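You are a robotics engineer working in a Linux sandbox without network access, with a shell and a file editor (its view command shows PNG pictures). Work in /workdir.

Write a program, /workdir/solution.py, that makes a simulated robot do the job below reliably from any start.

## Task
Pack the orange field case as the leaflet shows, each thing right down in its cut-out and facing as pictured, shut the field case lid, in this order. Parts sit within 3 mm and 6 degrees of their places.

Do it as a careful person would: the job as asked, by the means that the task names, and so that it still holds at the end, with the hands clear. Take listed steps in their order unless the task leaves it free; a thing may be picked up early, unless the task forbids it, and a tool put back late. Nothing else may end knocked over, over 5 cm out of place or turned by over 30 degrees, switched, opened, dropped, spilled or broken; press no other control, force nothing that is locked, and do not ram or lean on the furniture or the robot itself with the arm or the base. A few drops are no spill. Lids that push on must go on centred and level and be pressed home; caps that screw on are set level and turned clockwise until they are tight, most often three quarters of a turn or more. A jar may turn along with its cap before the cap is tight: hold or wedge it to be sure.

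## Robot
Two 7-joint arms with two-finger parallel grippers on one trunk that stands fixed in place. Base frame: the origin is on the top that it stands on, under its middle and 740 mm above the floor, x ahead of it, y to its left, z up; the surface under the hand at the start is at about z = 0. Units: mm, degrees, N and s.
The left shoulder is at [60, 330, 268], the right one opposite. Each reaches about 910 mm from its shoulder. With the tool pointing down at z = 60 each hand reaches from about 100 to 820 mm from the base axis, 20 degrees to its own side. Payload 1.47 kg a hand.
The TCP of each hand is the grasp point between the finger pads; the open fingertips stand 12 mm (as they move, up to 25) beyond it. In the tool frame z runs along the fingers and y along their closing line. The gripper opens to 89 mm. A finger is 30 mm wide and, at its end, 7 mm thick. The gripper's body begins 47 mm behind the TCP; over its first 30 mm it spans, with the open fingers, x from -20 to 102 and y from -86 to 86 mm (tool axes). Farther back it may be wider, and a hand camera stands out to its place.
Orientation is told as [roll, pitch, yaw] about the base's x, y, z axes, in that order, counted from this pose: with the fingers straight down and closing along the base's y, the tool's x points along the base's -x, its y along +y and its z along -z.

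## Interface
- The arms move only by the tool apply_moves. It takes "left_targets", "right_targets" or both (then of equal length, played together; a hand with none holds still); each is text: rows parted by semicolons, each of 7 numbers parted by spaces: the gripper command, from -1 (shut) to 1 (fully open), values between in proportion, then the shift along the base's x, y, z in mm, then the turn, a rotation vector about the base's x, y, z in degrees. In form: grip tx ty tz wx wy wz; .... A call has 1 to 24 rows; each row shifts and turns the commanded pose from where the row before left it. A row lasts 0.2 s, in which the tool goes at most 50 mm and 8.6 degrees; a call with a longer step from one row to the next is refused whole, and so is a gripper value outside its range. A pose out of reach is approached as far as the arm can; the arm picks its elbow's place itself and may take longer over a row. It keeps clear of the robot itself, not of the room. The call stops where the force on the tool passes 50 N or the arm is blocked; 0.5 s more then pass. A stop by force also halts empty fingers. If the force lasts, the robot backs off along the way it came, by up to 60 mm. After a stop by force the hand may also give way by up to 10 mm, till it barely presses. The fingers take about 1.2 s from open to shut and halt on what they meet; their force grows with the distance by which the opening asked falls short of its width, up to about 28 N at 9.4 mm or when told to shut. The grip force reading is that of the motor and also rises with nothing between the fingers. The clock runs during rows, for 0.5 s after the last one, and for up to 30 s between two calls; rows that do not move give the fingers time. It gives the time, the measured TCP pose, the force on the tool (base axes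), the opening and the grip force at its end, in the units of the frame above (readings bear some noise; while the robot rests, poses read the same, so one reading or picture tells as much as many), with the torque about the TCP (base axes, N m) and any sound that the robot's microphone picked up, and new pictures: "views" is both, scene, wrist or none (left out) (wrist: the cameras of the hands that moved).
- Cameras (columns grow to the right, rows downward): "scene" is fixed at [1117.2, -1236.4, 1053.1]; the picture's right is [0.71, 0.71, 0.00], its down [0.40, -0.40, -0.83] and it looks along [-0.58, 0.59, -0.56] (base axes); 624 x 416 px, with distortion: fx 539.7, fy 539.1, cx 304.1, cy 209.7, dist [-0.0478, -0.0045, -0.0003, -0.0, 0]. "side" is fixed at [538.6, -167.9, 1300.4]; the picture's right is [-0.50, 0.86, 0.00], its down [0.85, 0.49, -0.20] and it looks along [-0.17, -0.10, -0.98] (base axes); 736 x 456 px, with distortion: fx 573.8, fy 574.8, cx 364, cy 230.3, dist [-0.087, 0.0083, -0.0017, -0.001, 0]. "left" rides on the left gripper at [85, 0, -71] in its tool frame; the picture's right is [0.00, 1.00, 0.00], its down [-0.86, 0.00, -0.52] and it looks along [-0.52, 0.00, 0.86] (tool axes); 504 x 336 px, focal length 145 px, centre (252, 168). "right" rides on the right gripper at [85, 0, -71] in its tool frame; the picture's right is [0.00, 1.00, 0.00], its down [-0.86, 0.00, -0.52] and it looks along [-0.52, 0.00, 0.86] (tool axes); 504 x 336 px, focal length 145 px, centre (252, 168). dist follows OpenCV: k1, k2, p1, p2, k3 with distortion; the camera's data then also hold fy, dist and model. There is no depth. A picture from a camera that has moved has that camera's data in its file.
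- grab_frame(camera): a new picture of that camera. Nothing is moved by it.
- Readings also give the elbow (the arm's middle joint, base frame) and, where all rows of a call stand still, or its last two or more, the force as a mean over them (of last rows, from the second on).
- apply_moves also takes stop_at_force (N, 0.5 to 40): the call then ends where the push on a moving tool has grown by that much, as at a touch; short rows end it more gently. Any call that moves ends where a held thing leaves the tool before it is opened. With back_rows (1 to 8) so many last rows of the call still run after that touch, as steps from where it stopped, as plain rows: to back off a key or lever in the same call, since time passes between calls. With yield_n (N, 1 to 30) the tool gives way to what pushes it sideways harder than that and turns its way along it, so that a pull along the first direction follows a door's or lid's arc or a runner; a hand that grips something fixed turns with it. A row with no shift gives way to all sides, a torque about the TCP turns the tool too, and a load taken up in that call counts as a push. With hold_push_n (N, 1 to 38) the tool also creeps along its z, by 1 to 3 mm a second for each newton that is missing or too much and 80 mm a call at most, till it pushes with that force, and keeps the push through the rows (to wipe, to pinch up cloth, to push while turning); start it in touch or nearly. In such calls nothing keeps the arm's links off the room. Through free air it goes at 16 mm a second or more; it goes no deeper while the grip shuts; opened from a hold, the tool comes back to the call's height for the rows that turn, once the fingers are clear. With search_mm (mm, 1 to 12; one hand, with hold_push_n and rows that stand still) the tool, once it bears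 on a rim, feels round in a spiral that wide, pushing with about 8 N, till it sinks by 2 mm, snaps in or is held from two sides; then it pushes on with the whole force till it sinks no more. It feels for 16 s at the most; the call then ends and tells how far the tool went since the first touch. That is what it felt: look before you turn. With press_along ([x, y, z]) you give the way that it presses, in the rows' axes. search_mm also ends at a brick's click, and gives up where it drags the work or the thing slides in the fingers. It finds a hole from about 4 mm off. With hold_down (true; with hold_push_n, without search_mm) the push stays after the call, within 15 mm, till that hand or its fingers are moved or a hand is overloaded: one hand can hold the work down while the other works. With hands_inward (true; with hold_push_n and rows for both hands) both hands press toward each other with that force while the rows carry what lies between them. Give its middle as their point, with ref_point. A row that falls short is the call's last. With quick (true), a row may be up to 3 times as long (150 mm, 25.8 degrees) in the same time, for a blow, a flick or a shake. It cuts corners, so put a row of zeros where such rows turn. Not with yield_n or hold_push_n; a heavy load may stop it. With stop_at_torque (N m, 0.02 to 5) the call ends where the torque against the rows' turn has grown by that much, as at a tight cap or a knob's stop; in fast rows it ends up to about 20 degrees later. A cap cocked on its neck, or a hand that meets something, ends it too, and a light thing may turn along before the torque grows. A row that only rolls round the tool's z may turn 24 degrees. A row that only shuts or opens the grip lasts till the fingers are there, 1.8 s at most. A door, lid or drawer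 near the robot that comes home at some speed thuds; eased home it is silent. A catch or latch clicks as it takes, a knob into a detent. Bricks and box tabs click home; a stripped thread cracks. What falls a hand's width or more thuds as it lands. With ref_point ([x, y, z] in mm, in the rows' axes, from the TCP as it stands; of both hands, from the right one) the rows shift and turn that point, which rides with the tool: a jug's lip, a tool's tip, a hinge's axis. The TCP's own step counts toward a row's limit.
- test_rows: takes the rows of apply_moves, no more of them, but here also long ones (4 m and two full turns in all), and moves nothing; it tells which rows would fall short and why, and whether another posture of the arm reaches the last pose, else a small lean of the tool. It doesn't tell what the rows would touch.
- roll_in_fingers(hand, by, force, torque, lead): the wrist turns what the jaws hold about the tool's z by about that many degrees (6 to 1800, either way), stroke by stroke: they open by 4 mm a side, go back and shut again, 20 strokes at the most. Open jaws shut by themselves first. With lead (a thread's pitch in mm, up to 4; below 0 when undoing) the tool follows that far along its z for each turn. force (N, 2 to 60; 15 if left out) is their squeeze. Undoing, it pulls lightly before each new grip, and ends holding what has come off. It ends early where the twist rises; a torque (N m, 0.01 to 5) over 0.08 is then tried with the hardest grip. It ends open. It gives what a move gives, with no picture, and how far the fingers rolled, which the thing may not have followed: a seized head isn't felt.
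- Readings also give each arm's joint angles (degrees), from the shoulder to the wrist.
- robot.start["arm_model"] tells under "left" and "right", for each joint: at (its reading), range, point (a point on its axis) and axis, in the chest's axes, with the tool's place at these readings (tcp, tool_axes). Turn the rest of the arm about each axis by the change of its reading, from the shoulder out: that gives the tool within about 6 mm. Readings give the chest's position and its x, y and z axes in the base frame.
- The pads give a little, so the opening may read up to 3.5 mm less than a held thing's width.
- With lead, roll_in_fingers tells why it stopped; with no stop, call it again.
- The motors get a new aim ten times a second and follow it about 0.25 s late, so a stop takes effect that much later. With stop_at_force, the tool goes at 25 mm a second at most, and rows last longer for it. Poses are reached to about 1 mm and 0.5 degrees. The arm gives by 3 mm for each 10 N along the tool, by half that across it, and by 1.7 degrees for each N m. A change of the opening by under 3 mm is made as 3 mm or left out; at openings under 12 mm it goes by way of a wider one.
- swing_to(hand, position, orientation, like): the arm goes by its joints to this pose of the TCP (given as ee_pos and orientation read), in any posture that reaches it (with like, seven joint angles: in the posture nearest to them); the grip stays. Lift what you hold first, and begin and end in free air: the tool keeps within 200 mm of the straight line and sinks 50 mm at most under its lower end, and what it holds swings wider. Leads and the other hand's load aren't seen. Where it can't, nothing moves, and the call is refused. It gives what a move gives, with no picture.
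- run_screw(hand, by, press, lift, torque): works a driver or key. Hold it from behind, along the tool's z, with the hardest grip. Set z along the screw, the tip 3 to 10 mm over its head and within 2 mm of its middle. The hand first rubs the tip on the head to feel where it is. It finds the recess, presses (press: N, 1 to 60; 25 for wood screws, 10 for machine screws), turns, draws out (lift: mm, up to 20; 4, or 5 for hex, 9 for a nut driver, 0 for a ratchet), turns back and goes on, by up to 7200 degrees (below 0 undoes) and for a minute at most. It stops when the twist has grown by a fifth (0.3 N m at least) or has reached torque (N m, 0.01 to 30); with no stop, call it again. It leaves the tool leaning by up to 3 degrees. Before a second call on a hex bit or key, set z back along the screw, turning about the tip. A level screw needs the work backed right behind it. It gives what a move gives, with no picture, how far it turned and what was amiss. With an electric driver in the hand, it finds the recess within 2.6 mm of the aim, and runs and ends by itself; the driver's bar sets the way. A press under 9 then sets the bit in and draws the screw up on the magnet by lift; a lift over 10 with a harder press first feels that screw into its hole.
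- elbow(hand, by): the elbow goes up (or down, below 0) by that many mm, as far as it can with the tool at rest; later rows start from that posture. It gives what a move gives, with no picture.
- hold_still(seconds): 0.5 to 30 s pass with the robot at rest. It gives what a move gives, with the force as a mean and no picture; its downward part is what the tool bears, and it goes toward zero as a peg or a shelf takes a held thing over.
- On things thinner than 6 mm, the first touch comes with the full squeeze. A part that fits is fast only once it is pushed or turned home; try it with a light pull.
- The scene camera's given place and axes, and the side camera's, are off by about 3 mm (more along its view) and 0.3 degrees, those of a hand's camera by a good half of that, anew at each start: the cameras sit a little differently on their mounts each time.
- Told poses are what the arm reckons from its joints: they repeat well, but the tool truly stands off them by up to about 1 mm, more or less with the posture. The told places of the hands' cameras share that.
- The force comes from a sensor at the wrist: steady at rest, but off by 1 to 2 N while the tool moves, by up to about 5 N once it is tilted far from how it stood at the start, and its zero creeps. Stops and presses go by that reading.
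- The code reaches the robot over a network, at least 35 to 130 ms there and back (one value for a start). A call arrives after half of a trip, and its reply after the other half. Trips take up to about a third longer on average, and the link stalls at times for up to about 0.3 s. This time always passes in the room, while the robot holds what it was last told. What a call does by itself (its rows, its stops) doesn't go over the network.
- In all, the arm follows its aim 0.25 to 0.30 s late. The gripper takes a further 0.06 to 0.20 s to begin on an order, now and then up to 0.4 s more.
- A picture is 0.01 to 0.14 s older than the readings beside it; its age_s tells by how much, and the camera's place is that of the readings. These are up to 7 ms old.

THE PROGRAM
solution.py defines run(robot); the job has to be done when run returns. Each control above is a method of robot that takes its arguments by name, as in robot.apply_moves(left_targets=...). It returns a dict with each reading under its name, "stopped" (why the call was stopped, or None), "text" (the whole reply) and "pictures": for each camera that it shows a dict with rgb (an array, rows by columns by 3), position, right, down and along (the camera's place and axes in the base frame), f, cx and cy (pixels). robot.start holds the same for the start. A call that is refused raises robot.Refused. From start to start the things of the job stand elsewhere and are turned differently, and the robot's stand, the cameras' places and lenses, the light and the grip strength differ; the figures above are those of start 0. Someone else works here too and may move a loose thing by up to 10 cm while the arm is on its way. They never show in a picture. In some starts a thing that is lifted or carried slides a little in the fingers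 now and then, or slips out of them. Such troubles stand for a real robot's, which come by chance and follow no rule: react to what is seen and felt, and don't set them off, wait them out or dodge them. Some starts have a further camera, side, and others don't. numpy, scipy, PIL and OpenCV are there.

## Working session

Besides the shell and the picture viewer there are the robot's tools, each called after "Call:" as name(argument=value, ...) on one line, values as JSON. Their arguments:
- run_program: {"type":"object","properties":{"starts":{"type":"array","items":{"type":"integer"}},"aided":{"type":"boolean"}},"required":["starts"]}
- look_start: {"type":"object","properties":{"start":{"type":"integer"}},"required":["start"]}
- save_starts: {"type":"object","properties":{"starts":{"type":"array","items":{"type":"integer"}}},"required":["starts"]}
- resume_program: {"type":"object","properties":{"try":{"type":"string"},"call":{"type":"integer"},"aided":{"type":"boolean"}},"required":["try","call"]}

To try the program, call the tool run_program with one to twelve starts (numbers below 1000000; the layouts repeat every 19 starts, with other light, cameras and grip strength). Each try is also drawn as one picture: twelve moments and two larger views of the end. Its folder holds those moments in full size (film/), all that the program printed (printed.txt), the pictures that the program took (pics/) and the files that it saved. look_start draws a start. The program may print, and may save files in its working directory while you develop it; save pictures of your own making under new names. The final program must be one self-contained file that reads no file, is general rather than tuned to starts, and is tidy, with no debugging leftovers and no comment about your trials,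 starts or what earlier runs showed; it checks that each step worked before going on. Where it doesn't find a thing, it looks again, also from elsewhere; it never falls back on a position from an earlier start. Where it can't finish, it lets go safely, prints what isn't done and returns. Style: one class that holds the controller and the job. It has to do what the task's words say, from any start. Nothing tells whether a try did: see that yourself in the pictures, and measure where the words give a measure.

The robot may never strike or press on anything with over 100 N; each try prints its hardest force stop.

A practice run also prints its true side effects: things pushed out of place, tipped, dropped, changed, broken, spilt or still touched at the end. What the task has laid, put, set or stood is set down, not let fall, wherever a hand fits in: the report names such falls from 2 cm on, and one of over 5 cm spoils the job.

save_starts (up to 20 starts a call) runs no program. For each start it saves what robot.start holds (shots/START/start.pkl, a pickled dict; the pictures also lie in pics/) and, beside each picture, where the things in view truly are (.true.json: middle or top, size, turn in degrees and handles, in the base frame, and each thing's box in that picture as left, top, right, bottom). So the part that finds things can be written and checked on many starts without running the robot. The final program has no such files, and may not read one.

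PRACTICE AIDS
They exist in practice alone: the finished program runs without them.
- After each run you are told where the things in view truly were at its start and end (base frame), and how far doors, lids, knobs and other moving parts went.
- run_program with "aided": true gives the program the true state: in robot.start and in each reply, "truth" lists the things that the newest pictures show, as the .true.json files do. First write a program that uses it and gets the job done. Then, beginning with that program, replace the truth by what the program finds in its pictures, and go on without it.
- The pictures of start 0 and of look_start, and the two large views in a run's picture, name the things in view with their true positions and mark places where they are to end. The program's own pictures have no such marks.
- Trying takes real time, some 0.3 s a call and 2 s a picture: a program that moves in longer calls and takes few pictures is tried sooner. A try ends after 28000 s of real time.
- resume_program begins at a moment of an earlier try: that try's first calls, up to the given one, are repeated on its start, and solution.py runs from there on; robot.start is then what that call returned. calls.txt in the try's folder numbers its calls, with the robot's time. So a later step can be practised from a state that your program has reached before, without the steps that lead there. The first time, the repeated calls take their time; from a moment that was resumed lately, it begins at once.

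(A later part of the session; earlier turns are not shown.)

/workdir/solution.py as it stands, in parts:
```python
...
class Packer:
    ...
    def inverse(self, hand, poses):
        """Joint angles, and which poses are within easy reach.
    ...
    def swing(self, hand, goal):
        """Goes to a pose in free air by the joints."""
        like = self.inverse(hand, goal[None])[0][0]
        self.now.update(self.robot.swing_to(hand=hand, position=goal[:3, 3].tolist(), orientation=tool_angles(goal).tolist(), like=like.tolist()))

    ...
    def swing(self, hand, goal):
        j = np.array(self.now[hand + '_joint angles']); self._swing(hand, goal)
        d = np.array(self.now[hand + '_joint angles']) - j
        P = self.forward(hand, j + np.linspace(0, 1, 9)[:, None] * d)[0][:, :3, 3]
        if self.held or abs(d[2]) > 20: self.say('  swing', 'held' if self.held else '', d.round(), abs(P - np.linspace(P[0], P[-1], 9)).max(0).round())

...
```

```bash
cd /workdir; head -c 29000 src/3_see.py
```

```text
    # ---- Pictures

    def make_view(self, picture, tool, opening):
        left, _, right = np.linalg.svd(np.c_[picture['right'], picture['down'], picture['along']])
        view = Record(rgb=picture['rgb'].astype(np.float32), camera=frame(picture['position'], left @ right), tool=tool,
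                      focal=picture['f'], centre=np.array([picture['cx'], picture['cy']]) - .5, opening=opening, shares=None, kind=None)
        self.mask_gripper(view)
        return view

    def mask_gripper(self, view):
        tip, half = fingertip(view.opening), view.opening / 2
        view.free = np.zeros(view.rgb.shape[:2], np.float32)
        view.free[2:round(view.centre[1] + .7 * view.focal), 2:-2] = 1
        finger = np.r_[lattice([-16, 16], [half - .5, half + 9], [tip + 1, tip - 35]), lattice([-16, 16], [half + 20], [tip - 30]),
                       lattice([-17, 17], [half, half + 44], [-50])]
        for side in (-1, 1):
            hull = cv2.convexHull(self.project(view, carry(view.tool, finger * (1, side, 1))).astype(np.float32))
            cv2.fillConvexPoly(view.free, np.round(hull).astype(np.int32), 0)
        view.free = cv2.erode(view.free, np.ones((3, 3)))

    def eye(self, view):
        return (view.camera @ self.mount)[:3, 3]

    def project(self, view, points, mount=None):
        camera = view.camera @ (self.mount if mount is None else mount)
        local = (points - camera[:3, 3]) @ camera[:3, :3]
        pixels = view.centre + view.focal * local[..., :2] / np.maximum(local[..., 2:], 1e-3)
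        return np.clip(pixels, 0, np.subtract(view.free.shape[::-1], 1))

    def visible(self, view, points, solids):
        """Which points the picture shows, past the gripper and the solids."""
        eye = self.eye(view)
        clear = sample(view.free, self.project(view, points)) > .99
        for pose, half in solids:
            start, way = (eye - pose[:3, 3]) @ pose[:3, :3], (points[clear] - eye) @ pose[:3, :3] + 1e-9
            near, far = (-half * np.sign(way) - start) / way, (half * np.sign(way) - start) / way
            clear[clear] = np.maximum(near.max(-1), 0) > np.minimum(far.min(-1), 1)
        return clear

    def classify(self, view):
        """For each colour, the chance that a pixel is of it."""
        rgb = cv2.GaussianBlur(view.rgb, (0, 0), .6) / self.white / 255
        hue, saturation, value = np.moveaxis(cv2.cvtColor(rgb, cv2.COLOR_RGB2HSV), -1, 0)
        hue_noise, saturation_noise = 2.5 + .4 / (saturation * value + .005), .02 + .008 / (value + .02)

        def likelihood(middle, spread, pale, rich, dark, bright):
            misfit = (np.maximum(abs((hue - middle + 180) % 360 - 180) - spread, 0) / hue_noise) ** 2
            misfit += ((saturation - np.clip(saturation, pale, rich)) / saturation_noise) ** 2
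            misfit += ((np.minimum(value, 1) - np.clip(value, dark, bright)) / .05) ** 2
            return (1 + misfit / 4) ** -3

        likelihoods = {name: np.max([likelihood(*shade) for shade in shades], 0) for name, shades in COLOURS.items()}
        total = sum(likelihoods.values()) + .1
        return {name: np.float16(np.minimum(part / total / .8, 1)) for name, part in likelihoods.items()}

    def evidence(self, view, kind):
        """How much each pixel speaks for each colour of the thing, and last for its walls: one map below the other."""
        if view.kind != kind:
            view.shares = view.shares or self.classify(view)
            model = self.models[kind]
            body = walls = np.float32(view.shares[model.colour])
            if model.colour == 'white':
                walls = np.minimum(body + view.shares['grey'], 1)
                self.blank_floors(view, kind, [body, walls])
            text = cv2.morphologyEx(body, cv2.MORPH_CLOSE, np.ones((11, 11)))
            maps = [body] + [text if name == 'text' else np.maximum(view.shares[name], .85 * body) for name in model.palette[1:]]
            maps = 1.6 * np.float32(maps + [walls]) - .6
            maps[-1] *= np.where(maps[-1] > 0, .6 + .8 * model.walls, .05 + model.walls) * (model.parts is None)
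            view.kind, view.evidence = kind, np.concatenate(maps * view.free)
        return view.evidence

    def blank_floors(self, view, kind, images):
        """Takes the pale floors of the other things' cut-outs out of the reckoning."""
        floors = np.zeros(view.free.shape, np.uint8)
        for slot, (other, *_) in enumerate(LEAFLET):
            if other != kind:
                half = self.models[other].half
                corners = carry(self.place(slot), lattice([-half[0], half[0]], [-half[1], half[1]], [FOAM - FLOOR - half[2]]))
                cv2.fillConvexPoly(floors, cv2.convexHull(np.int32(self.project(view, corners).round())), 1)
        for image in images:
            image[floors > 0] = np.minimum(image[floors > 0], .375)

    def edge_matches(self, view, image, points, normals, reach, signed=False):
        """The strongest edge across each outline point: its pixel, the way across it and its strength."""
        pixels = self.project(view, points)
        way = unit(self.project(view, points + normals[1]) - pixels)[:, ::-1] * (1, -1)
        way *= np.sign(((self.project(view, points + normals[0]) - pixels) * way).sum(1))[:, None]
        steps = np.arange(-reach - 1.5, reach + 1.6, .5)
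        line, aside = pixels[:, None] + way[:, None] * steps[:, None], (way[:, ::-1] * (1, -1))[:, None]
        profile = sum(sample(image, line + k * aside, cv2.INTER_CUBIC) for k in (-1, 0, 1)) / 3
        slope = profile[:, 4:] - profile[:, :-4]
        slope = slope if signed else np.linalg.norm(slope, axis=-1)
        before, here, after, steps = slope[:, :-2], slope[:, 1:-1], slope[:, 2:], steps[3:-3]
        crests = here * (here >= before) * (here >= after)
        best = np.arange(len(points)), (crests * np.exp(-.125 * (steps / reach) ** 2)).argmax(1)
        shift = .25 * (before - after)[best] / np.minimum((before - 2 * here + after)[best], -1e-6)
        return pixels + way * (steps[best[1]] + np.clip(shift, -.25, .25))[:, None], way, crests[best]

    # ---- Finding the case

    def spot_case(self, view):
        """Searches the picture for a grey tray with an orange rim; gives the score and the pose."""
        cell, reach = 3., np.arange(-62, 63)
        columns = np.arange(-700, 300, cell)
        ground = lattice(np.arange(60, 800, cell), columns, [FOAM]).reshape(-1, len(columns), 3)
        pixels = self.project(view, ground)
        rgb, free = sample(view.rgb, pixels), sample(view.free, pixels)
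        red, green, _ = np.moveaxis(rgb + 4, -1, 0)
        orange = cv2.GaussianBlur(np.clip(3 * (red - green) / (red + green) - .45, 0, .5) * free, (0, 0), 1)
        grey = np.clip(1.5 - 5 * np.ptp(rgb, axis=-1) / (rgb.max(-1) + 60), 0, 1) * free
        best = -1, None
        for yaw in range(-44, 45, 2):
            local = abs(lattice(reach, reach, [0]) @ turn(0, 0, yaw) * cell)[:, :2].reshape(len(reach), -1, 2)
            edge = (local - np.divide(TRAY, 2)).max(-1)
            ring, inside, outside = (np.float32(mask / mask.sum()) for mask in (abs(edge - 2.5) < 2.5, edge < -4, abs(edge - 15) < 6))
            score = sum(cv2.filter2D(image, -1, kernel, borderType=cv2.BORDER_CONSTANT)
                        for image, kernel in ((3 * orange, ring - inside), (grey, inside - outside)))
            score[ground[..., 0] < 200] = 0
            index = np.unravel_index(score.argmax(), score.shape)
            if score[index] > best[0]:
                best = score[index], frame((*ground[index][:2], 0), turn(0, 0, yaw))
        return best

    def rim_matches(self, view, reach):
        local, normals, slots = self.case_edges()
        points, out = carry(self.case, local), aim(self.case, normals)
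        directions, tray = (out, np.cross(out, (0, 0, 1))), slots < 0
        orange = self.edge_matches(view, view.rgb[..., 0] - .5 * view.rgb[..., 1], points, directions, reach, True)
        bright = self.edge_matches(view, view.rgb.mean(-1), points, directions, reach, True)
        seen, way = np.where(tray[:, None], orange[0], bright[0]), orange[1]
        wall, breadth = (((self.project(view, points + step) - self.project(view, points)) * way).sum(1)
                         for step in ((0, 0, FLOOR - FOAM), 5 * out))
        solids = self.thing_solids(margin=3) + self.case_solids()[2:]
        if self.held:
            solids.append((view.tool @ self.held.pose, self.models[self.held.thing.kind].half + 5))
        shown = self.visible(view, points + (0, 0, .5), solids) & (breadth > 1.2)
        usable = np.where(tray, orange[2] > 15, (bright[2] > 7) & (wall < -3.5) & (reach < 3.5)) & shown
        return local[usable], seen[usable], way[usable], tray[usable], shown[tray].sum()

    def fit_case(self, views, reaches, calibrate=False):
        """Fits the case to its rims, and with it the camera's mount if asked; gives the share of the tray's rim that fits."""
        def misfits(x):
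            case = self.case @ nudge([x[0], x[1], 0, 0, 0, x[2]])
            mount = self.mount @ nudge(x[5:11]) if calibrate else self.mount
            shifts = x[11:].reshape(-1, 3) if calibrate else np.zeros(len(views))
            rows = [((self.project(view, carry(case, local) + shift, mount) - seen) * way).sum(1) + np.where(tray, x[3], x[4])
                    for view, shift, (local, seen, way, tray, _) in zip(views, shifts, matches)]
            return np.concatenate(rows + [x[:3] * .01, x[3:5] * 2, x[5:11] * .05, x[11:] * 1.5])

        for reach in reaches:
            matches = [self.rim_matches(view, reach) for view in views]
            fit = least_squares(misfits, np.zeros(11 + 3 * len(views) if calibrate else 5), loss='soft_l1', f_scale=reach / 8, max_nfev=15)
            self.case = self.case @ nudge([*fit.x[:2], 0, 0, 0, fit.x[2]])
            if calibrate:
                self.mount = self.mount @ nudge(fit.x[5:11])
        tray = np.concatenate([match[3] for match in matches])
        return (abs(fit.fun[:len(tray)][tray]) < .5).sum() / max(sum(match[4] for match in matches), 20)

    def balance_white(self, views):
        """Takes the grey floor of the drone's cut-out for white."""
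        floor = carry(self.place(0), lattice(np.linspace(-40, 40, 9), np.linspace(-20, 8, 5), [-19]))
        rgb = np.concatenate([sample(view.rgb, self.project(view, floor))[self.visible(view, floor, [])] for view in views])
        rgb = rgb[rgb[:, 1] >= np.median(rgb[:, 1])] + 1
        self.white = np.clip(np.median(rgb / rgb[:, 1:2], 0), .85, 1.15).astype(np.float32)
        for view in views:
            view.shares = view.kind = None

    # ---- Finding the things

    def match(self, kind, poses, views, solids, thin=1, walls=1.):
        """How well the pictures bear out poses (groups by members): the evidence and the most that it could be."""
        model = self.models[kind]
        points, normals, areas, colours = (a[::thin] for a in (model.points, model.normals, model.areas, model.colours))
        upward = poses[:, 0, 2, :3] @ normals.T > .5
        areas, colours = areas * np.where(upward, 1, walls), np.where(upward, colours, len(model.palette))
        evidence, most = np.zeros((2,) + poses.shape[:2])
        for view in views:
            eyes = ((self.eye(view) - poses[..., :3, 3])[..., None, :] @ poses[..., :3, :3])[..., 0, :]
            shown = (((eyes[:, :1] - points) * normals).sum(-1) > -15) & self.visible(view, carry(poses[:, 0], points), solids)
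            used = shown.any(0)
            if used.any():
                facing = np.maximum(eyes @ normals[used].T - (points * normals)[used].sum(1), 0)
                squared = (eyes ** 2).sum(-1)[..., None] - 2 * eyes @ points[used].T + (points[used] ** 2).sum(1)
                weights = (shown * areas)[:, None, used] * facing / (squared * np.sqrt(squared))
                pixels = self.project(view, carry(poses, points[used]))
                pixels[..., 1] += colours[:, None, used] * len(view.free)
                evidence += (weights * sample(self.evidence(view, kind), pixels)).sum(-1)
                most += weights.sum(-1)
        return evidence, most

    def climb(self, kind, poses, views, solids, spread, rounds):
        """Improves the poses by random search, dropping the poorer ones round by round, and gives the best."""
        def varied(poses, changes):
            poses = moved(poses, changes)
            corners = carry(poses, self.models[kind].corners)
            sunk = (np.minimum(self.ground(corners), FLOOR) - corners[..., 2]).max(-1)
            poses[..., 2, 3] += np.maximum(sunk - 1, 0) * (spread[2] > 0)
            return poses

        for k in range(rounds):
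            members = int(np.clip(500 / len(poses), 20, 120))
            changes = self.random.normal(size=(len(poses), members, 6)) * np.multiply(spread, .75 ** k)
            changes[:, 0] = 0
            scores = self.match(kind, varied(poses[:, None], changes), views, solids, 3 if len(poses) > 5 else 1)[0]
            elite = np.argsort(-scores)[:, :members // 10]
            poses = varied(poses, np.take_along_axis(changes, elite[..., None], 1).mean(1))
            if k and len(poses) > 1:
                scores = self.match(kind, poses[:, None], views, solids)[0][:, 0]
                poses = poses[np.argsort(-scores)[:int(.6 * len(poses))]]
        return poses[0]

    def best_climb(self, kind, poses, views, solids, spread, rounds):
        """Climbs from the poses; as a thing of parts shows little of itself on its flank, each way up gets a climb of its own."""
        def merit(pose):
            share, area = self.agreement(kind, pose, views, solids)
            return (share - .55) * area

        ways_up = abs(poses[:, 2, :3]).argmax(1) * bool(self.models[kind].parts)
        return max((self.climb(kind, poses[ways_up == way], views, solids, spread, rounds) for way in np.unique(ways_up)), key=merit)

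    def agreement(self, kind, pose, views, solids):
        """The share of the thing's visible skin that has the right colour, and that skin's mean area in a picture (mm2)."""
        evidence, most = (value.item() for value in self.match(kind, pose[None, None], views, solids, walls=0))
        nearness = sum(1 / ((self.eye(view) - pose[:3, 3]) ** 2).sum() for view in views)
        return (evidence / max(most, 1e-9) + .6) / 1.6, most / max(nearness, 1e-9)

    def height(self, kind, pose):
        """From the thing's middle down to its lowest point."""
        model, up = self.models[kind], abs(pose[..., 2, :3])
        if model.round:
            return model.half[0] * np.hypot(up[..., 0], up[..., 1]) + model.half[2] * up[..., 2]
        return up @ model.half

    def ground(self, points, solids=()):
        """The height of what lies under each point: table, board, foam or one of the solids."""
        tops = (self.case, (105, 150)), (self.board, (140, 390))
        ground = np.select([(abs((points - pose[:3, 3]) @ pose[:3, :2]) < half).all(-1) for pose, half in tops], [FOAM, BOARD])
        for pose, half in solids:
            over = self.gaps(points * (1, 1, 0) + (0, 0, pose[2, 3]), [(pose, half)], 15.) < 12
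            ground = np.maximum(ground, over * (pose[2, 3] + abs(pose[2, :3]) @ half))
        return ground

    def resting_poses(self, kind, place, solids=()):
        """Ways for a thing to rest at this place: on the ground and, if there is one, on a solid."""
        model = self.models[kind]
        poses = np.array([frame(place * (1, 1, 0), turn(0, 0, yaw) @ axes) for k, axes in enumerate(model.rests) if k in (0, 1, 3)
                          for yaw in range(0, 360 // len(model.equals) if k == 0 else 180, 20)])
        poses[:, 2, 3] = self.height(kind, poses)
        return np.concatenate([raised(poses, level) for level in np.unique([self.ground(place), self.ground(place, solids)])])

    def possible(self, kind, pose, solids):
        """Whether a thing in this pose would be clear of the robot and rest on the ground or on one of the solids."""
        points, under = carry(pose, self.shell(kind)), [solid for solid in solids if solid[0][2, 3] < pose[2, 3] - 10]
        return self.gaps(pose[:3, 3], self.room_solids()) > 5 and (points[:, 2] - self.ground(points, under)).min() < 8

    def seeds(self, kind, views, around, radius, under):
        """Yields the places where the thing's colour shows from all sides, the likeliest first."""
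        model, cell = self.models[kind], 5.
        xs, ys = (np.arange(max(middle - radius, low), min(middle + radius, high), cell)
                  for middle, low, high in zip(around, self.board[:2, 3] - (230, 520), self.board[:2, 3] + (215, 520)))
        points = lattice(xs, ys, [15] if model.walls else np.unique(2 * model.half)).reshape(len(xs), len(ys), -1, 3)
        points[..., 2] += self.ground(points, under)
        votes, weights = np.zeros((2,) + points.shape[:-1], np.float32)
        for view in views:
            image = cv2.morphologyEx(self.evidence(view, kind)[:len(view.free)], cv2.MORPH_CLOSE, np.ones((7, 7)))
            weight = self.visible(view, points, self.case_solids()[:3]) * 200 ** 2 / ((points - self.eye(view)) ** 2).sum(-1)
            votes += weight * (sample(image, self.project(view, points)) + .6)
            weights += weight
        near, wide = (cv2.GaussianBlur(votes / (weights + .4), (0, 0), sigma).reshape(votes.shape) for sigma in (1.4, 8))
        votes = near - wide * (0 if model.walls else 1.5)
        votes[(self.gaps(points, self.thing_solids()) < 6) | (self.gaps(points, self.room_solids()) < 12)] = 0
        while votes.max() > .2:
            place = points[np.unravel_index(votes.argmax(), votes.shape)]
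            votes[np.linalg.norm(points[..., :2] - place[:2], axis=-1) < 25 + .3 * model.half[0]] = 0
            yield place

    def halo(self, kind, pose, views):
        """The share of the thing's colour in what lies around it."""
        corners, inside, around = carry(pose, lattice(*[(-half - 1, half + 1) for half in self.models[kind].half])), 0., 1e-9
        for view in views:
            hull = cv2.convexHull(np.float32(self.project(view, corners)))[:, 0]
            border = np.concatenate([np.linspace(a, b, int(np.linalg.norm(b - a) / 2) + 1, False) for a, b in zip(hull, np.roll(hull, 1, 0))])
            pixels = np.clip(border + 3 * unit(border - hull.mean(0)), 0, np.subtract(view.free.shape[::-1], 1))
            inside += (sample(self.evidence(view, kind), pixels) > .1).sum()
            around += sample(view.free, pixels).sum()
        return inside / around

    def occluders(self, place, but=(), margin=2.):
        return [solid for solid in self.case_solids() + self.thing_solids(but, margin) if self.gaps(place, [solid]) < 130]

    def search(self, kind, views, around, radius, stacked=False):
        """The best pose for a thing of this kind that isn't known yet, or None; if asked, it may lie on other things."""
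        model, best, under = self.models[kind], (20, None), self.thing_solids() if stacked else []
        self.dbg = []
        for _, seed in zip(range(8 if stacked else 5), self.seeds(kind, views, around, radius, under)):
            solids = self.occluders(seed, margin=4)
            near = sorted((view for view in views if self.visible(view, seed[None], self.case_solids())[0]),
                          key=lambda view: np.linalg.norm(self.eye(view) - seed))[:4]
            guesses, spread = self.resting_poses(kind, seed, under), np.array((.3 * model.half[0] + 3,) * 2 + (3, 4, 4, 9))
            pose = self.best_climb(kind, guesses, near, solids, spread, 10)
            if model.walls and self.levelled(kind, pose) is None:
                flat = self.best_climb(kind, guesses, near, solids, spread * np.sign(FLAT), 10)
                pose = max(pose, flat, key=lambda pose: self.agreement(kind, pose, near, solids)[0])
            share, area = self.agreement(kind, pose, near, solids)
            share -= 1.5 * self.halo(kind, pose, near) if model.colour == 'white' else 0
            self.dbg.append((kind, seed, share, area, pose))
            if (share - .55) * area > best[0] and self.possible(kind, pose, self.thing_solids()):
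                best = (share - .55) * area, pose
                if share > .72 and model.colour != 'white' and not stacked:
                    break
        return best[1]

    def mark_score(self, kind, pose, views, solids):
        """Above zero if the marks show where the pose has them, below if they are missing, zero if that side isn't seen."""
        model, score = self.models[kind], 0.
        face, pattern = carry(pose, model.face), model.pattern - model.pattern.mean()
        for view in views:
            slant = unit(self.eye(view) - face.mean((0, 1))) @ pose[:3, 2]
            if slant > .25 and self.visible(view, face[3:-3:3, 3:-3:3], solids).mean() > .75:
                patch = np.log(sample(view.rgb, self.project(view, face)).min(-1) + 10)
                likeness = cv2.matchTemplate(patch, pattern, cv2.TM_CCOEFF_NORMED)
                contrast = cv2.matchTemplate(patch, pattern, cv2.TM_CCORR) / (pattern ** 2).sum()
                score += min(2 * slant - .3, 1) * (np.minimum(likeness, contrast / .3).max() - .4)
        return score

    def fit_edges(self, kind, pose, views, solids, freedom, pivot=None, reaches=(2.5, 1.5)):
        """Fits the outlines on the thing's upper faces, changing the pose about its middle, or the pivot, as freely as told.

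        Gives the pose and the share of the outlines that fit, a middling one if there are none."""
        edges = self.models[kind].edges
        local, normals, faces, marked = (part[edges[2] @ pose[2, :3] > .45] for part in edges)
        pivot = frame(pose[:3, 3]) if pivot is None else pivot
        if not len(local):
            return pose, .6

        def misfits(x):
            changed = about(pivot, x[:6] * freedom) @ pose
            rows = [((self.project(view, carry(changed, local[used])) - seen) * way).sum(1) + x[6 + marked[used]]
                    for view, (used, seen, way, _) in zip(views, matches)]
            return np.concatenate(rows + [x[:6] * .3, x[6:] * 2])

        for reach in reaches:
            points, out, up, matches = carry(pose, local), aim(pose, normals), aim(pose, faces), []
            for view in views:
                seen, way, strength = self.edge_matches(view, view.rgb, points, (out, np.cross(out, up)), reach)
                shown = self.visible(view, points, solids) & ((unit(self.eye(view) - points) * up).sum(1) > .3)
                used = shown & (strength > 25)
                matches.append((used, seen[used], way[used], shown.sum()))
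            fit = least_squares(misfits, np.zeros(8), loss='soft_l1', f_scale=reach / 8, max_nfev=15)
            pose = about(pivot, fit.x[:6] * freedom) @ pose
        return pose, (abs(fit.fun[:-8]) < .7).sum() / max(sum(match[3] for match in matches), 12)

    def flattened(self, kind, pose):
        """The nearest pose that rests flat on the table, the board, the foam or a cut-out's floor."""
        model, up, ground = self.models[kind], pose[2, :3], self.ground(pose[:3, 3])
        axis = unit(up * (1, 1, 0)) if model.round and abs(up[2]) < .7 else np.eye(3)[abs(up).argmax()] * np.sign(up)
        lean = np.cross(pose[:3, :3] @ axis, (0, 0, 1))
        flat = moved(pose, [0, 0, 0, *np.degrees(np.arcsin(np.linalg.norm(lean))) * unit(lean)])
        levels = np.array([FLOOR, FOAM] if ground == FOAM else [ground]) + self.height(kind, flat)
        flat[2, 3] = levels[abs(levels - pose[2, 3]).argmin()]
        return flat

    def levelled(self, kind, pose):
        """The flattened pose, or None if the thing seems to lean."""
        model, flat, ground = self.models[kind], self.flattened(kind, pose), self.ground(pose[:3, 3])
        change, may_lean = difference(flat, pose), ground == FOAM or self.ground(carry(flat, 1.2 * model.corners)).max() > ground
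        return flat if abs(change[2]) < 4.5 and np.linalg.norm(change[3:]) < ((4.5, 10)[model.round] if may_lean else 15) else None

    def fit_best(self, kind, pose, views, solids, freedom):
        """The best fit of the outlines from the pose and from where the colours draw it, from near by and from afar."""
        drawn = self.climb(kind, pose[None], views, solids, np.multiply(freedom, (.5, .5, .5, .8, .8, .8)), 6)
        if self.models[kind].round and freedom[2]:
            return drawn, .5
        fits = [self.fit_edges(kind, start, views, solids, freedom, reaches=reaches)
                for reaches in ((2.5, 1.5), (7, 5, 3.5, 2.5, 1.5)) for start in (drawn, pose)]
        return max(fits, key=lambda fit: fit[1])

    def fit_closely(self, kind, pose, views, solids):
        """Turns a rough pose the way that the marks show and fits it, flat if it is nearly so."""
        model = self.models[kind]
        poses = [pose @ frame((0, 0, (model.marks[-1][3] - model.half[2]) * (axes[2, 2] < 0)), axes) for axes in model.lookalikes]
        if model.parts and pose[2, 2] < .7:
            poses = [self.climb(kind, self.flattened(kind, pose)[None], views, solids, (5, 5, 0, 0, 0, 4), 10) for pose in poses]
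        scores = [self.mark_score(kind, pose, views, solids) for pose in poses]
        pose = poses[np.argmax(scores)]
        rivals = [score for other, score in zip(poses, scores)
                  if other[:3, 2] @ pose[:3, 2] < 0 or (pose[2, 2] > .7 and not self.same_way(kind, pose, other, 60))]
        pose, fit = self.fit_best(kind, pose, views, solids, ANY_WAY) if pose[2, 2] > .7 or not model.parts else (pose, 0)
        flat = self.levelled(kind, pose)
        if flat is not None:
            flat, flat_fit = self.fit_best(kind, flat, views, solids, FLAT)
            pose, fit = (flat, flat_fit) if flat_fit > .6 * fit else (pose, fit)
        share, area = self.agreement(kind, pose, views, solids)
        marked = max(scores) > .1
        there = share > (.55 if marked else .66) and area > 100 and fit > .3 and self.possible(kind, pose, solids)
        return Record(pose=pose, flat=pose is flat, there=there, merit=there + fit + share + .1 * (pose is flat), sharp=fit > .55,
                      certain=max(scores) - max(rivals) > .2 and (marked or model.colour != 'white'), dbg=(share, area, max(scores) - max(rivals), pose is flat, max(scores), fit))

    def measure(self, thing, views):
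        """Settles the thing's pose from near pictures; tells whether it is there, lies flat, fits sharply and surely faces that way."""
        kind, pose, solids = thing.kind, thing.pose, self.occluders(thing.pose[:3, 3], [thing])
        for _ in range(3):
            guesses = np.r_[[pose] * 4, self.resting_poses(kind, pose[:3, 3], self.thing_solids([thing]))]
            pose = self.best_climb(kind, guesses, views, solids, (4, 4, 3, 5, 5, 7), 12)
            if np.linalg.norm((pose - guesses[0])[:3, 3]) < 5:
                break
        best = self.fit_closely(kind, pose, views, solids)
        if not (best.there and best.flat and best.sharp and best.certain):
            guesses = np.r_[[self.flattened(kind, pose)] * 4, self.resting_poses(kind, pose[:3, 3]), self.resting_poses(kind, thing.pose[:3, 3])]
            flat = self.fit_closely(kind, self.best_climb(kind, guesses, views, solids, (9, 9, 0, 0, 0, 7), 12), views, solids)
            best = max(best, flat, key=lambda found: found.merit)
            again = self.fit_closely(kind, best.pose, views, solids)
            best = again if again.merit > best.merit - .05 else best
        if best.there:
            thing.pose = best.pose
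        self.dbg = best.dbg
        return best

    def same_way(self, kind, pose, other, degrees):
        return any(np.linalg.norm(difference(pose @ frame(axes=axes), other)[3:]) < degrees for axes in self.models[kind].equals)

    @staticmethod
    def gaps(points, solids, most=150.):
        """The distance from each point to the nearest solid, below zero inside one."""
        gap = np.full(points.shape[:-1], most)
        for pose, half in solids:
            near = (abs(points - pose[:3, 3]) < abs(pose[:3, :3]) @ half + most).all(-1)
            beyond = abs((points[near] - pose[:3, 3]) @ pose[:3, :3]) - half
            gap[near] = np.minimum(gap[near], np.linalg.norm(np.maximum(beyond, 0), axis=-1) + np.minimum(beyond.max(-1), 0))
        return gap
```

```bash
cd /workdir; ls; ls runs 2>/dev/null | tail -30; d=$(find . -maxdepth 2 -name '021_start59'); echo $d; ls $d | head -20; grep -n -i "stop\|force" $d/calls.txt | head -40; cat $d/printed.txt
```

```text
__pycache__
dev
pics
runs
shots
solution.py
src
src_v6
start0
018_start40
018_start41
018_start42
018_start43
018_start44
018_start45
018_start46
018_start47
018_start51
018_start55
019_start37
019_start41
019_start43
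019_start55
020_start37
020_start38
020_start39
020_start41
020_start42
020_start43
020_start45
020_start50
021_start57
021_start59
021_start60
021_start62
021_start64
021_start66
021_start69
021_start71
./runs/021_start59
calls.txt
film
film.png
log.txt
pics
printed.txt
solution.py
v001.pkl
v002.pkl
v003.pkl
v004.pkl
v005.pkl
v006.pkl
v007.pkl
v008.pkl
v009.pkl
v010.pkl
v011.pkl
v012.pkl
v013.pkl
Trying again, as the fingers lost their hold
Trying again, as the fingers did not close on the drone as they should
Trying again, as the drone is no longer where it was
Trying again, as the drone is no longer where it was
Trying again, as the fingers lost their hold
Trying again, as the pack is no longer where it was
Trying again, as the fingers lost their hold
Trying again, as the fingers lost their hold
Trying again, as the fingers lost their hold
Trying again, as the fingers lost their hold
Trying again, as the fingers lost their hold
Trying again, as the fingers lost their hold
Trying again, as the fingers lost their hold
The case is packed and its lid is latched.
```

```bash
cd /workdir; cat dev/a3.py; cat dev/p6.py; cat dev/p2.py; cat dev/hack2.py
```

```text
from rv import *
B,G=pickle.load(open('/tmp/arm.pkl','rb')); s,v=load('021_start71',10)
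G=G[G[:,1]>30]; print(len(B),len(G))
for j1 in range(-40,70,10):
    m=(G[:,0]>=j1)&(G[:,0]<j1+10)
    if m.any(): print(j1,m.sum(),G[m][np.argsort(-G[m][:,1])[:3],:3].round().tolist())
def gap(J,a,b):
    t,L,A=s.forward('right',J); return s.gaps(L[:,1]+a*A[:,2]+b*A[:,1],s.case_solids()[2:],200.)
for a in (20,40,60,80,100):
    for b in (-40,0,20,40,60):
        print(a,b,gap(B,a,b).round().astype(int),'free min',np.sort(gap(G,a,b))[:4].round())
from rig import *
from multiprocessing import Pool
cv2.setNumThreads(1)
def job(k):
    s=Packer(types.SimpleNamespace(start=START)); s.case,s.mount=CAL[k]; s.board=s.case.copy(); o=[]
    s.now['left_ee_pos']=PARKED['left']; s.now['left_orientation']=(0,0,180); s.now['right_ee_pos']=PARKED['right']; s.now['right_orientation']=(0,0,180)
    s.things=[Record(kind=a,pose=b,slot=None,tried=[]) for a,b in pickle.load(open('/tmp/things%d.pkl'%k,'rb'))]
    for th in s.things:
        f=s.levelled(th.kind,th.pose)
        if f is not None: th.pose=f
    t0=time.time()
    for slot,(kind,*_) in enumerate(LEAFLET):
        th=min((t for t in s.loose() if t.kind==kind),key=lambda t:np.linalg.norm(t.pose[:3,3]-s.place(slot)[:3,3])); seq=[]
        for n in range(6):
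            st=s.plan(th,slot)
            if not st: seq.append('NONE'); break
            a=lambda P:'%d/%d/%d'%tuple(tool_angles(P).round())
            seq.append('%s%d+%d %s>%s%s'%(st.hand[0],st.width,st.spare,a(st.tool),a(st.goal@st.grasp),'' if st.slot is not None else '@%d,%d'%tuple((st.goal-s.board)[:2,3].round()))); th.pose=st.goal
            if st.slot is not None: break
        th.slot=slot; th.pose=s.place(slot)
        if len(seq)>1 or seq==['NONE']: o.append('   %s: %s'%(kind,'; '.join(seq)))
    return '%d cx%d %.0fs\n'%(k,s.case[0,3].round(-1),time.time()-t0)+''.join(x+'\n' for x in o)
if __name__=='__main__':
    with Pool(2) as p:
        for r in p.imap(job,eval(sys.argv[1])): print(r,end='')
from rig import *
from multiprocessing import Pool
cv2.setNumThreads(1)
def job(k):
    s,W=setup(k); S=[w for w in W if w.tag in('case','survey')]; t0=time.time(); o=[]
    for kind in sorted([l[0] for l in LEAFLET],key=lambda k:THINGS[k][1]==0):
        s.dbg=[]; pose=s.search(kind,S,s.board[:2,3],600)
        if pose is None: o.append('  %d %s NONE %s'%(k,kind,[(d[1].round().tolist(),round(float(d[2]),2)) for d in s.dbg])); continue
        s.things.append(Record(kind=kind,pose=pose)); t=true_of(s,W,kind,pose); d,ti,ya=err(s,t,kind,pose)
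        sh=[x[2] for x in s.dbg if x[4] is pose][0]
        if abs(d).max()>6 or abs(ti)>15 or sh<.68: o.append('  %d %-10s T%d d %s tilt %.0f yaw %.0f  %s'%(k,kind,t.get('tilt',0),d.round(),ti,ya,' '.join('%.2f/%d'%(x[2],x[3]) for x in s.dbg)))
    pickle.dump([(t.kind,t.pose) for t in s.things if t.pose is not None],open('/tmp/things%d.pkl'%k,'wb'))
    return '%d %.0fs '%(k,time.time()-t0)+''.join('\n'+x for x in o)+('\n' if o else '')
if __name__=='__main__':
    with Pool(2) as p:
        for r in p.imap(job,eval(sys.argv[1])): print(r,end='')

    _travel, _pack, _inspect = travel, pack, inspect

    def travel(self, hand, goal):
        import sys
        if not hasattr(self, 'dice'): self.dice = np.random.default_rng(int(self.robot.start['pictures']['right']['rgb'].sum()) + SALT)
        h = self.held
        if h and hand == 'right' and not getattr(h.thing, 'dropped', 0) and sys._getframe(2).f_code.co_name == 'transfer':
            h.thing.dropped = 1
            if self.dice.random() < (1 if h.thing.kind == 'drone' else .6 if h.thing.kind == 'pack' else .25 if 'pot' in h.thing.kind else .55):
                corners = self.route(hand, self.pose(hand), goal, self.tool_points(hand), self.obstacles(hand))
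                if corners:
                    path = self.path(hand, [b for a, b in zip(corners, corners[1:]) if not np.allclose(a, b)], 20.)
                    k = self.dice.integers(len(path)); stop = path[k]
                    tilted = moved(raised(stop, 8), np.r_[0, 0, 0, self.dice.uniform(-32, 32, 2), 0] * (self.dice.random() < .6))
                    if not self.try_travel(hand, tilted): self.try_travel(hand, stop)
                    self.opening[hand] = 89; self.send(hand, [np.zeros(6)])
                    self.say('DROP', h.thing.kind, (self.pose() @ h.pose - self.board)[:3, 3].round(), tool_angles(self.pose()).round())
                    self.lose_hold()
        self._travel(hand, goal)

    def inspect(self, thing):
        try:
            found = self._inspect(thing)
            self.say('  inspected', thing.kind, (thing.pose - self.board)[:3, 3].round(), thing.pose[2, :3], self.true(thing.kind, thing.pose[:3, 3]), 'v', self.n)
            return found
        except Setback:
            thing.misses = getattr(thing, 'misses', 0) + 1
            if thing.misses > 0: raise KeyError
            raise

    def pack(self, slot):
        try:
            self._pack(slot)
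        except (Setback, KeyError):
            thing = min((t for t in self.loose() if t.kind == LEAFLET[slot][0]), key=lambda t: -getattr(t, 'misses', 0) - getattr(t, 'dropped', 0))
            print('GIVEN UP', thing.kind); self.say('GIVEN UP', thing.kind, 'v', self.n); thing.slot = slot; self.gave_up = 1
            if slot == 12: raise Setback('test over')
        if slot == 12 and hasattr(self, 'gave_up'): raise Setback('test over')


SALT = 0
```

```bash
cd /workdir; d=runs/021_start59; head -30 $d/calls.txt; wc -l $d/calls.txt; grep -n "STOP\|swing\|SETBACK\|HEARD\|DROP" $d/log.txt
```

```text
1 4.0 s swing_to
2 7.4 s swing_to
3 7.5 s grab_frame
4 10.1 s apply_moves
5 10.2 s grab_frame
6 12.4 s apply_moves
7 14.1 s apply_moves
8 14.1 s grab_frame
9 16.4 s apply_moves
10 18.6 s apply_moves
11 20.8 s apply_moves
12 21.8 s apply_moves
13 21.9 s grab_frame
14 24.1 s apply_moves
15 25.7 s apply_moves
16 25.8 s grab_frame
17 28.8 s apply_moves
18 28.9 s grab_frame
19 30.9 s apply_moves
20 30.9 s grab_frame
21 32.4 s apply_moves
22 32.5 s grab_frame
23 33.9 s apply_moves
24 34.0 s grab_frame
25 37.0 s apply_moves
26 37.1 s grab_frame
27 38.6 s apply_moves
28 38.7 s grab_frame
29 40.7 s apply_moves
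30 42.6 s swing_to
1432 runs/021_start59/calls.txt
1:   4   swing  [-28.0, -38.0, -27.0, 18.0, -16.0, 17.0, 128.0] [69.0, 21.0, 27.0]
2:   7   swing  [66.0, 11.0, -20.0, -2.0, -6.0, -8.0, -135.0] [17.0, 20.0, 4.0]
7: 112   swing held [-11.0, 2.0, 11.0, -1.0, 6.0, 2.0, -4.0] [0.0, 0.0, 1.0]
8: 113 DROP drone [44.0, -273.0, 116.0] [-31.0, -6.0, 92.0]
9: 113 SETBACK the fingers lost their hold v 18 [30.79, -274.9, 137.9] 88.4 [-0.2, -0.1, 0.2]
18: 187 SETBACK the fingers did not close on the drone as they should v 26 [118.99, -199.9, 45.3] 67.3 [-0.5, 0.0, 0.5]
22: 215   swing  [18.0, 5.0, -22.0, -1.0, 11.0, 8.0, -6.0] [3.0, 1.0, 5.0]
24: 215 SETBACK the drone is no longer where it was v 30 [112.19, -298.5, 82.7] 62.9 [-0.6, -0.4, -0.2]
30: 251 SETBACK the drone is no longer where it was v 35 [113.69, -339.7, 83.4] 62.9 [-0.8, -0.2, 0.1]
36: 311   swing held [-32.0, -2.0, 31.0, 0.0, -8.0, -0.0, 6.0] [1.0, 0.0, 3.0]
40: 378   swing held [-20.0, -10.0, 23.0, 0.0, -16.0, -2.0, 11.0] [3.0, 2.0, 8.0]
65: 529   HEARD thud
66: 529 DROP pack [9.0, -219.0, 126.0] [-29.0, 5.0, 179.0]
67: 529 SETBACK the fingers lost their hold v 59 [6.29, -233.8, 152.5] 88.7 [-0.7, -0.5, 0.3]
74: 566 SETBACK the pack is no longer where it was v 65 [9.29, -177.8, 81.9] 86.1 [-0.5, -0.2, 1.0]
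79: 609   swing held [0.0, 0.0, 0.0, 0.0, 0.0, -0.0, -0.0] [0.0, 0.0, 0.0]
80: 613   swing held [12.0, 2.0, -13.0, -0.0, 5.0, 1.0, -4.0] [0.0, 0.0, 1.0]
85: 656   HEARD thud
86: 656 DROP pack [5.0, -303.0, 108.0] [-0.0, 0.0, 180.0]
87: 656 SETBACK the fingers lost their hold v 73 [5.29, -303.5, 138.6] 88.7 [-0.5, -0.3, 0.9]
107: 792   swing  [-25.0, -13.0, 22.0, 1.0, -46.0, -2.0, 34.0] [6.0, 1.0, 12.0]
108: 796   swing  [-17.0, -9.0, 24.0, -1.0, -23.0, 6.0, 13.0] [7.0, 2.0, 10.0]
110: 817   swing held [14.0, 2.0, -15.0, 0.0, 10.0, -1.0, -7.0] [1.0, 1.0, 2.0]
111: 820   swing held [20.0, 3.0, -23.0, -1.0, 10.0, 3.0, -7.0] [2.0, 1.0, 4.0]
125: 918   swing held [17.0, 2.0, -17.0, -0.0, 4.0, 2.0, -3.0] [0.0, 1.0, 1.0]
139:1007 SETBACK the fingers lost their hold v 106 [174.39, -239.5, 77.3] 3.5 [-0.8, 0.0, 0.9]
144:1056   swing held [24.0, 2.0, -26.0, -0.0, 12.0, 1.0, -8.0] [2.0, 1.0, 4.0]
145:1059   swing held [9.0, 2.0, -13.0, -0.0, 6.0, 2.0, -5.0] [1.0, 0.0, 1.0]
163:1226   HEARD thud
164:1226 DROP green box [27.0, 251.0, 124.0] [-7.0, 11.0, -91.0]
165:1226 SETBACK the fingers lost their hold v 123 [30.09, 245.8, 152.7] 88.7 [-0.5, -0.2, 0.4]
181:1326 DROP purple box [-51.0, 233.0, 97.0] [-4.0, -26.0, -89.0]
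182:1326 SETBACK the fingers lost their hold v 134 [-49.21, 245.5, 124.4] 88.7 [-0.6, -0.1, 0.8]
198:1423 DROP camera [15.0, 43.0, 108.0] [5.0, 13.0, -179.0]
199:1423 SETBACK the fingers lost their hold v 145 [8.49, 45.6, 133.6] 88.7 [-0.4, 0.1, 0.7]
215:1598   swing held [10.0, -1.0, -10.0, 0.0, -2.0, -0.0, 2.0] [0.0, 0.0, 0.0]
233:1756 DROP checker [35.0, 227.0, 91.0] [5.0, 0.0, -142.0]
234:1756 SETBACK the fingers lost their hold v 181 [32.69, 227.9, 121.6] 88.7 [-0.4, 0.0, 0.6]
263:1950   swing held [12.0, -1.0, -14.0, -1.0, 7.0, 5.0, -4.0] [1.0, 1.0, 2.0]
283:2044 DROP pink pot [112.0, 336.0, 85.0] [13.0, 6.0, -127.0]
284:2044 SETBACK the fingers lost their hold v 212 [104.59, 337.5, 112.6] 88.7 [-0.7, 0.2, 0.8]
288:2068   swing  [37.0, -8.0, -42.0, -4.0, 33.0, 15.0, -19.0] [11.0, 8.0, 28.0]
290:2091   swing held [-11.0, -1.0, 12.0, 0.0, -8.0, -1.0, 5.0] [0.0, 1.0, 1.0]
291:2094   swing held [-8.0, -0.0, 12.0, -0.0, -7.0, 2.0, 4.0] [0.0, 1.0, 1.0]
331:2212   HEARD click
```

```bash
cd /workdir; d=runs/021_start59; sed -n 64,86p $d/log.txt; awk '$2>595 && $2<620' $d/calls.txt
```

```text
 523   grip [0.21, 0.0, -0.0] at [-0.02, 30.5, 0.1] 0.8 w 18.8 TRUE-EST [-0.2, 0.4, 0.5] y90.0 T0 v 59
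 529   HEARD thud
 529 DROP pack [9.0, -219.0, 126.0] [-29.0, 5.0, 179.0]
 529 SETBACK the fingers lost their hold v 59 [6.29, -233.8, 152.5] 88.7 [-0.7, -0.5, 0.3]
 532   case [-0.29, 0.85, 0.15] 1.0
 540   measure pack [True, False, True] [0.98, 2527.37, 0.05, 1.0, 0.0, 0.91] v 62
 549   measure pack [True, False, True] [0.98, 2421.4, 0.06, 1.0, 0.0, 0.98] v 63
 557   inspected pack [10.0, -197.0, 19.0] [-0.0, -1.0, 0.0] TRUE-EST [0.0, -0.4, 0.5] y129.0 T90 v 64
 557 STEP pack right w 74.0 12 from [10.0, -197.0, 19.0] [-0.0, -1.0, 0.0] [-0.0, -20.0, -92.0] to ([-75.0, -470.0, 10.0], [0.0, -1.0, 0.0]) [0.0, -20.0, 180.0] [0.98, 2367.13, 0.58, 1.0, 0.0, 0.92] v 64
 566   there [0.34, 7.25, 0.0] 0.98 814 TRUE-EST [0.0, -0.4, 0.5] y129.0 T90 v 65
 566 SETBACK the pack is no longer where it was v 65 [9.29, -177.8, 81.9] 86.1 [-0.5, -0.2, 1.0]
 577   case [0.11, -0.89, -0.07] 1.0
 580   inspected pack [10.0, -198.0, 19.0] [-0.0, -1.0, 0.0] TRUE-EST [-0.4, -0.2, 0.5] y129.0 T90 v 68
 580 STEP pack right w 74.0 12 from [10.0, -198.0, 19.0] [-0.0, -1.0, 0.0] [0.0, -0.0, 89.0] to ([-75.0, -470.0, 10.0], [0.0, -1.0, 0.0]) [0.0, 0.0, -0.0] [0.97, 2033.4, 0.49, 1.0, 0.27, 0.59] v 68
 590   there [-0.01, -0.14, 0.0] 0.97 2270 TRUE-EST [-0.4, -0.2, 0.5] y129.0 T90 v 69
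 609   swing held [0.0, 0.0, 0.0, 0.0, 0.0, -0.0, -0.0] [0.0, 0.0, 0.0]
 613   swing held [12.0, 2.0, -13.0, -0.0, 5.0, 1.0, -4.0] [0.0, 0.0, 1.0]
 636   inspected pack [5.0, -303.0, 27.0] [-0.0, -0.0, 1.0] TRUE-EST [-0.2, 0.2, 0.5] y90.0 T0 v 71
 636 STEP pack right w 19.0 12 from [5.0, -303.0, 27.0] [-0.0, -0.0, 1.0] [0.0, -0.0, -180.0] to 2 [0.0, 0.0, 180.0] [0.93, 1447.97, 0.84, 1.0, 0.84, 0.98] v 71
 643   there [-0.39, 0.04, 0.0] 0.87 1407 TRUE-EST [-0.2, 0.2, 0.5] y90.0 T0 v 72
 651   grip [-0.17, 0.0, 0.0] at [-0.67, 30.5, 0.2] 0.8 w 19.1 TRUE-EST [-0.0, -0.1, 0.5] y90.0 T1 v 73
 656   HEARD thud
 656 DROP pack [5.0, -303.0, 108.0] [-0.0, 0.0, 180.0]
369 596.0 s apply_moves
370 597.7 s apply_moves
371 598.5 s apply_moves
372 599.3 s apply_moves
373 600.1 s apply_moves
374 600.9 s apply_moves
375 601.7 s apply_moves
376 603.5 s apply_moves
377 605.9 s apply_moves
378 608.2 s apply_moves
379 609.2 s swing_to
380 611.5 s apply_moves
381 612.6 s swing_to
382 613.9 s apply_moves
383 616.3 s apply_moves
384 619.2 s apply_moves
```

```bash
cd /workdir; cat src/[0-7]_*.py > solution.py; cat >> solution.py <<'E'


def run(robot):
    print(robot.start['text'])
    s = Packer(robot)
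    s.opening['right'] = 0
    pose = s.pose()
    print(s.inverse('right', pose[None]))
    s.swing('right', pose)
    print(s.now['text'])
    s.swing('right', s.pose())
    print(s.now['text'])
E
```

```text
(no output)
```

Call:
resume_program(try="021_start59", call=378, aided=true)

```text
start 59: the program ran to its end; ended at 611 s after 2 calls; force stops 1, the hardest at 50 N; side effects: case pack2 is still touched; picture: runs/022_start59/film.png
truly, at the start (base frame, mm): folded travel drone middle [325.0, -525.0, 28.0], turned 90.0 degrees; spare flight pack middle [425.0, -605.0, 27.0], turned 90.0 degrees; spare flight pack middle [425.0, -553.0, 27.0], turned 90.0 degrees; spare flight pack middle [425.0, -501.0, 27.0], turned 90.0 degrees; spare flight pack middle [425.0, -449.0, 27.0], turned 90.0 degrees; green propeller box middle [315.0, 15.0, 28.0], turned 90.0 degrees; purple propeller box middle [370.0, 15.0, 28.0], turned 90.0 degrees; white action camera middle [494.0, -51.0, 30.0], turned 161.0 degrees; yellow cell checker middle [455.0, 82.0, 27.0], turned -8.0 degrees; red filter pot middle [417.0, -44.0, 28.0], turned 150.0 degrees; teal filter pot middle [244.0, 104.0, 14.0], turned -90.0 degrees; pink filter pot middle [531.0, 124.0, 28.0], turned 50.0 degrees; silver charging hub middle [587.0, -505.0, 11.0], turned -87.0 degrees; field case lid middle [268.0, -250.0, 156.0], turned to 102.0 degrees (shut 0.0, open 102.0); orange field case middle [432.0, -250.0, 31.0], turned 90.0 degrees; green kit board middle [420.0, -250.0, 5.0], turned 90.0 degrees
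truly, at the end (base frame, mm): folded travel drone middle [357.0, -326.0, 50.0], turned 90.0 degrees; spare flight pack middle [425.0, -605.0, 27.0], turned 90.0 degrees; spare flight pack middle [425.0, -553.0, 27.0], turned 90.0 degrees; spare flight pack middle [396.0, -557.0, 85.0], turned -72.0 degrees; spare flight pack middle [435.0, -376.0, 49.0], turned 90.0 degrees; green propeller box middle [315.0, 15.0, 28.0], turned 90.0 degrees; purple propeller box middle [370.0, 15.0, 28.0], turned 90.0 degrees; white action camera middle [494.0, -51.0, 30.0], turned 161.0 degrees; yellow cell checker middle [455.0, 82.0, 27.0], turned -8.0 degrees; red filter pot middle [417.0, -44.0, 28.0], turned 150.0 degrees; teal filter pot middle [244.0, 104.0, 14.0], turned -90.0 degrees; pink filter pot middle [531.0, 124.0, 28.0], turned 50.0 degrees; silver charging hub middle [595.0, -505.0, 11.0], turned -82.0 degrees; field case lid middle [268.0, -250.0, 156.0], turned to 102.0 degrees (shut 0.0, open 102.0); orange field case middle [432.0, -250.0, 31.0], turned 90.0 degrees; green kit board middle [420.0, -250.0, 5.0], turned 90.0 degrees
truly, parts that move: field case lid turns from 0 (shut) to 102 (open) degrees: 102 at the start, 102 to 102 on the way, 102 at the end
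time: 608.2
left_ee_pos: [300.1, 419.5, 419.9]
left_orientation: [-0.1, 0.1, -180.0]
left_ft_force: [-0.1, 0.4, 1.4]
left_moment: [-0.07, -0.01, 0.02]
left_gripper_width: 88.7
left_finger_force: 0.1
left_joint angles: [20.0, -44.0, -21.1, 117.8, -15.0, 103.6, 0.9]
left_elbow: [-91.0, 404.7, 512.9]
right_ee_pos: [396.1, -557.5, 100.6]
right_orientation: [-0.1, -0.1, 53.4]
right_ft_force: [-0.6, -0.4, 0.3]
right_moment: [0.05, -0.07, 0.0]
right_gripper_width: 73.9
right_finger_force: 27.1
right_joint angles: [-16.0, -0.3, -18.2, 140.6, 0.1, 39.6, 92.4]
right_elbow: [102.1, -358.9, 561.0]
right joints allow a turn about the tool's z of: [80.0, -260.0]
chest position: [0.0, -0.1, 268.0]
chest axes: [[1.0, 0.0, 0.0], [0.0, 1.0, 0.0], [0.0, 0.0, 1.0]]
stops so far: 1, the hardest at 50 N
(array([[-4.65368452e+00, -3.62337588e-01, -2.94913622e+01,
         1.40622575e+02, -1.29305737e-01,  3.95893033e+01,
         9.25589871e+01]]), array([ True]))
time: 609.8
left_ee_pos: [300.1, 419.6, 419.9]
left_orientation: [-0.1, 0.0, -180.0]
left_ft_force: [0.0, 0.3, 1.3]
left_moment: [-0.07, 0.01, 0.02]
left_gripper_width: 88.7
left_finger_force: 0.1
left_joint angles: [20.0, -44.0, -21.1, 117.8, -15.0, 103.6, 0.9]
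left_elbow: [-91.0, 404.7, 512.9]
right_ee_pos: [395.9, -557.6, 100.4]
right_orientation: [-0.1, -0.2, 53.4]
right_ft_force: [-0.4, -0.5, 0.1]
right_moment: [0.06, -0.05, 0.0]
right_gripper_width: 73.9
right_finger_force: 27.8
right_joint angles: [-16.0, -0.3, -18.2, 140.6, 0.1, 39.5, 92.3]
right_elbow: [102.1, -358.9, 561.0]
chest position: [0.0, -0.1, 268.0]
chest axes: [[1.0, 0.0, 0.0], [0.0, 1.0, 0.0], [0.0, 0.0, 1.0]]
stops so far: 1, the hardest at 50 N
time: 610.8
left_ee_pos: [300.1, 419.6, 419.9]
left_orientation: [-0.1, 0.0, -180.0]
left_ft_force: [0.0, 0.4, 1.3]
left_moment: [-0.08, 0.0, 0.02]
left_gripper_width: 88.7
left_finger_force: 0.1
left_joint angles: [20.0, -44.0, -21.1, 117.8, -15.0, 103.6, 0.9]
left_elbow: [-91.0, 404.7, 512.9]
right_ee_pos: [395.9, -557.6, 100.4]
right_orientation: [-0.1, -0.2, 53.4]
right_ft_force: [-0.5, -0.4, -0.1]
right_moment: [0.06, -0.06, -0.01]
right_gripper_width: 73.9
right_finger_force: 27.6
right_joint angles: [-16.0, -0.3, -18.2, 140.6, 0.1, 39.5, 92.3]
right_elbow: [102.1, -358.9, 561.0]
chest position: [0.0, -0.1, 268.0]
chest axes: [[1.0, 0.0, 0.0], [0.0, 1.0, 0.0], [0.0, 0.0, 1.0]]
stops so far: 1, the hardest at 50 N
```

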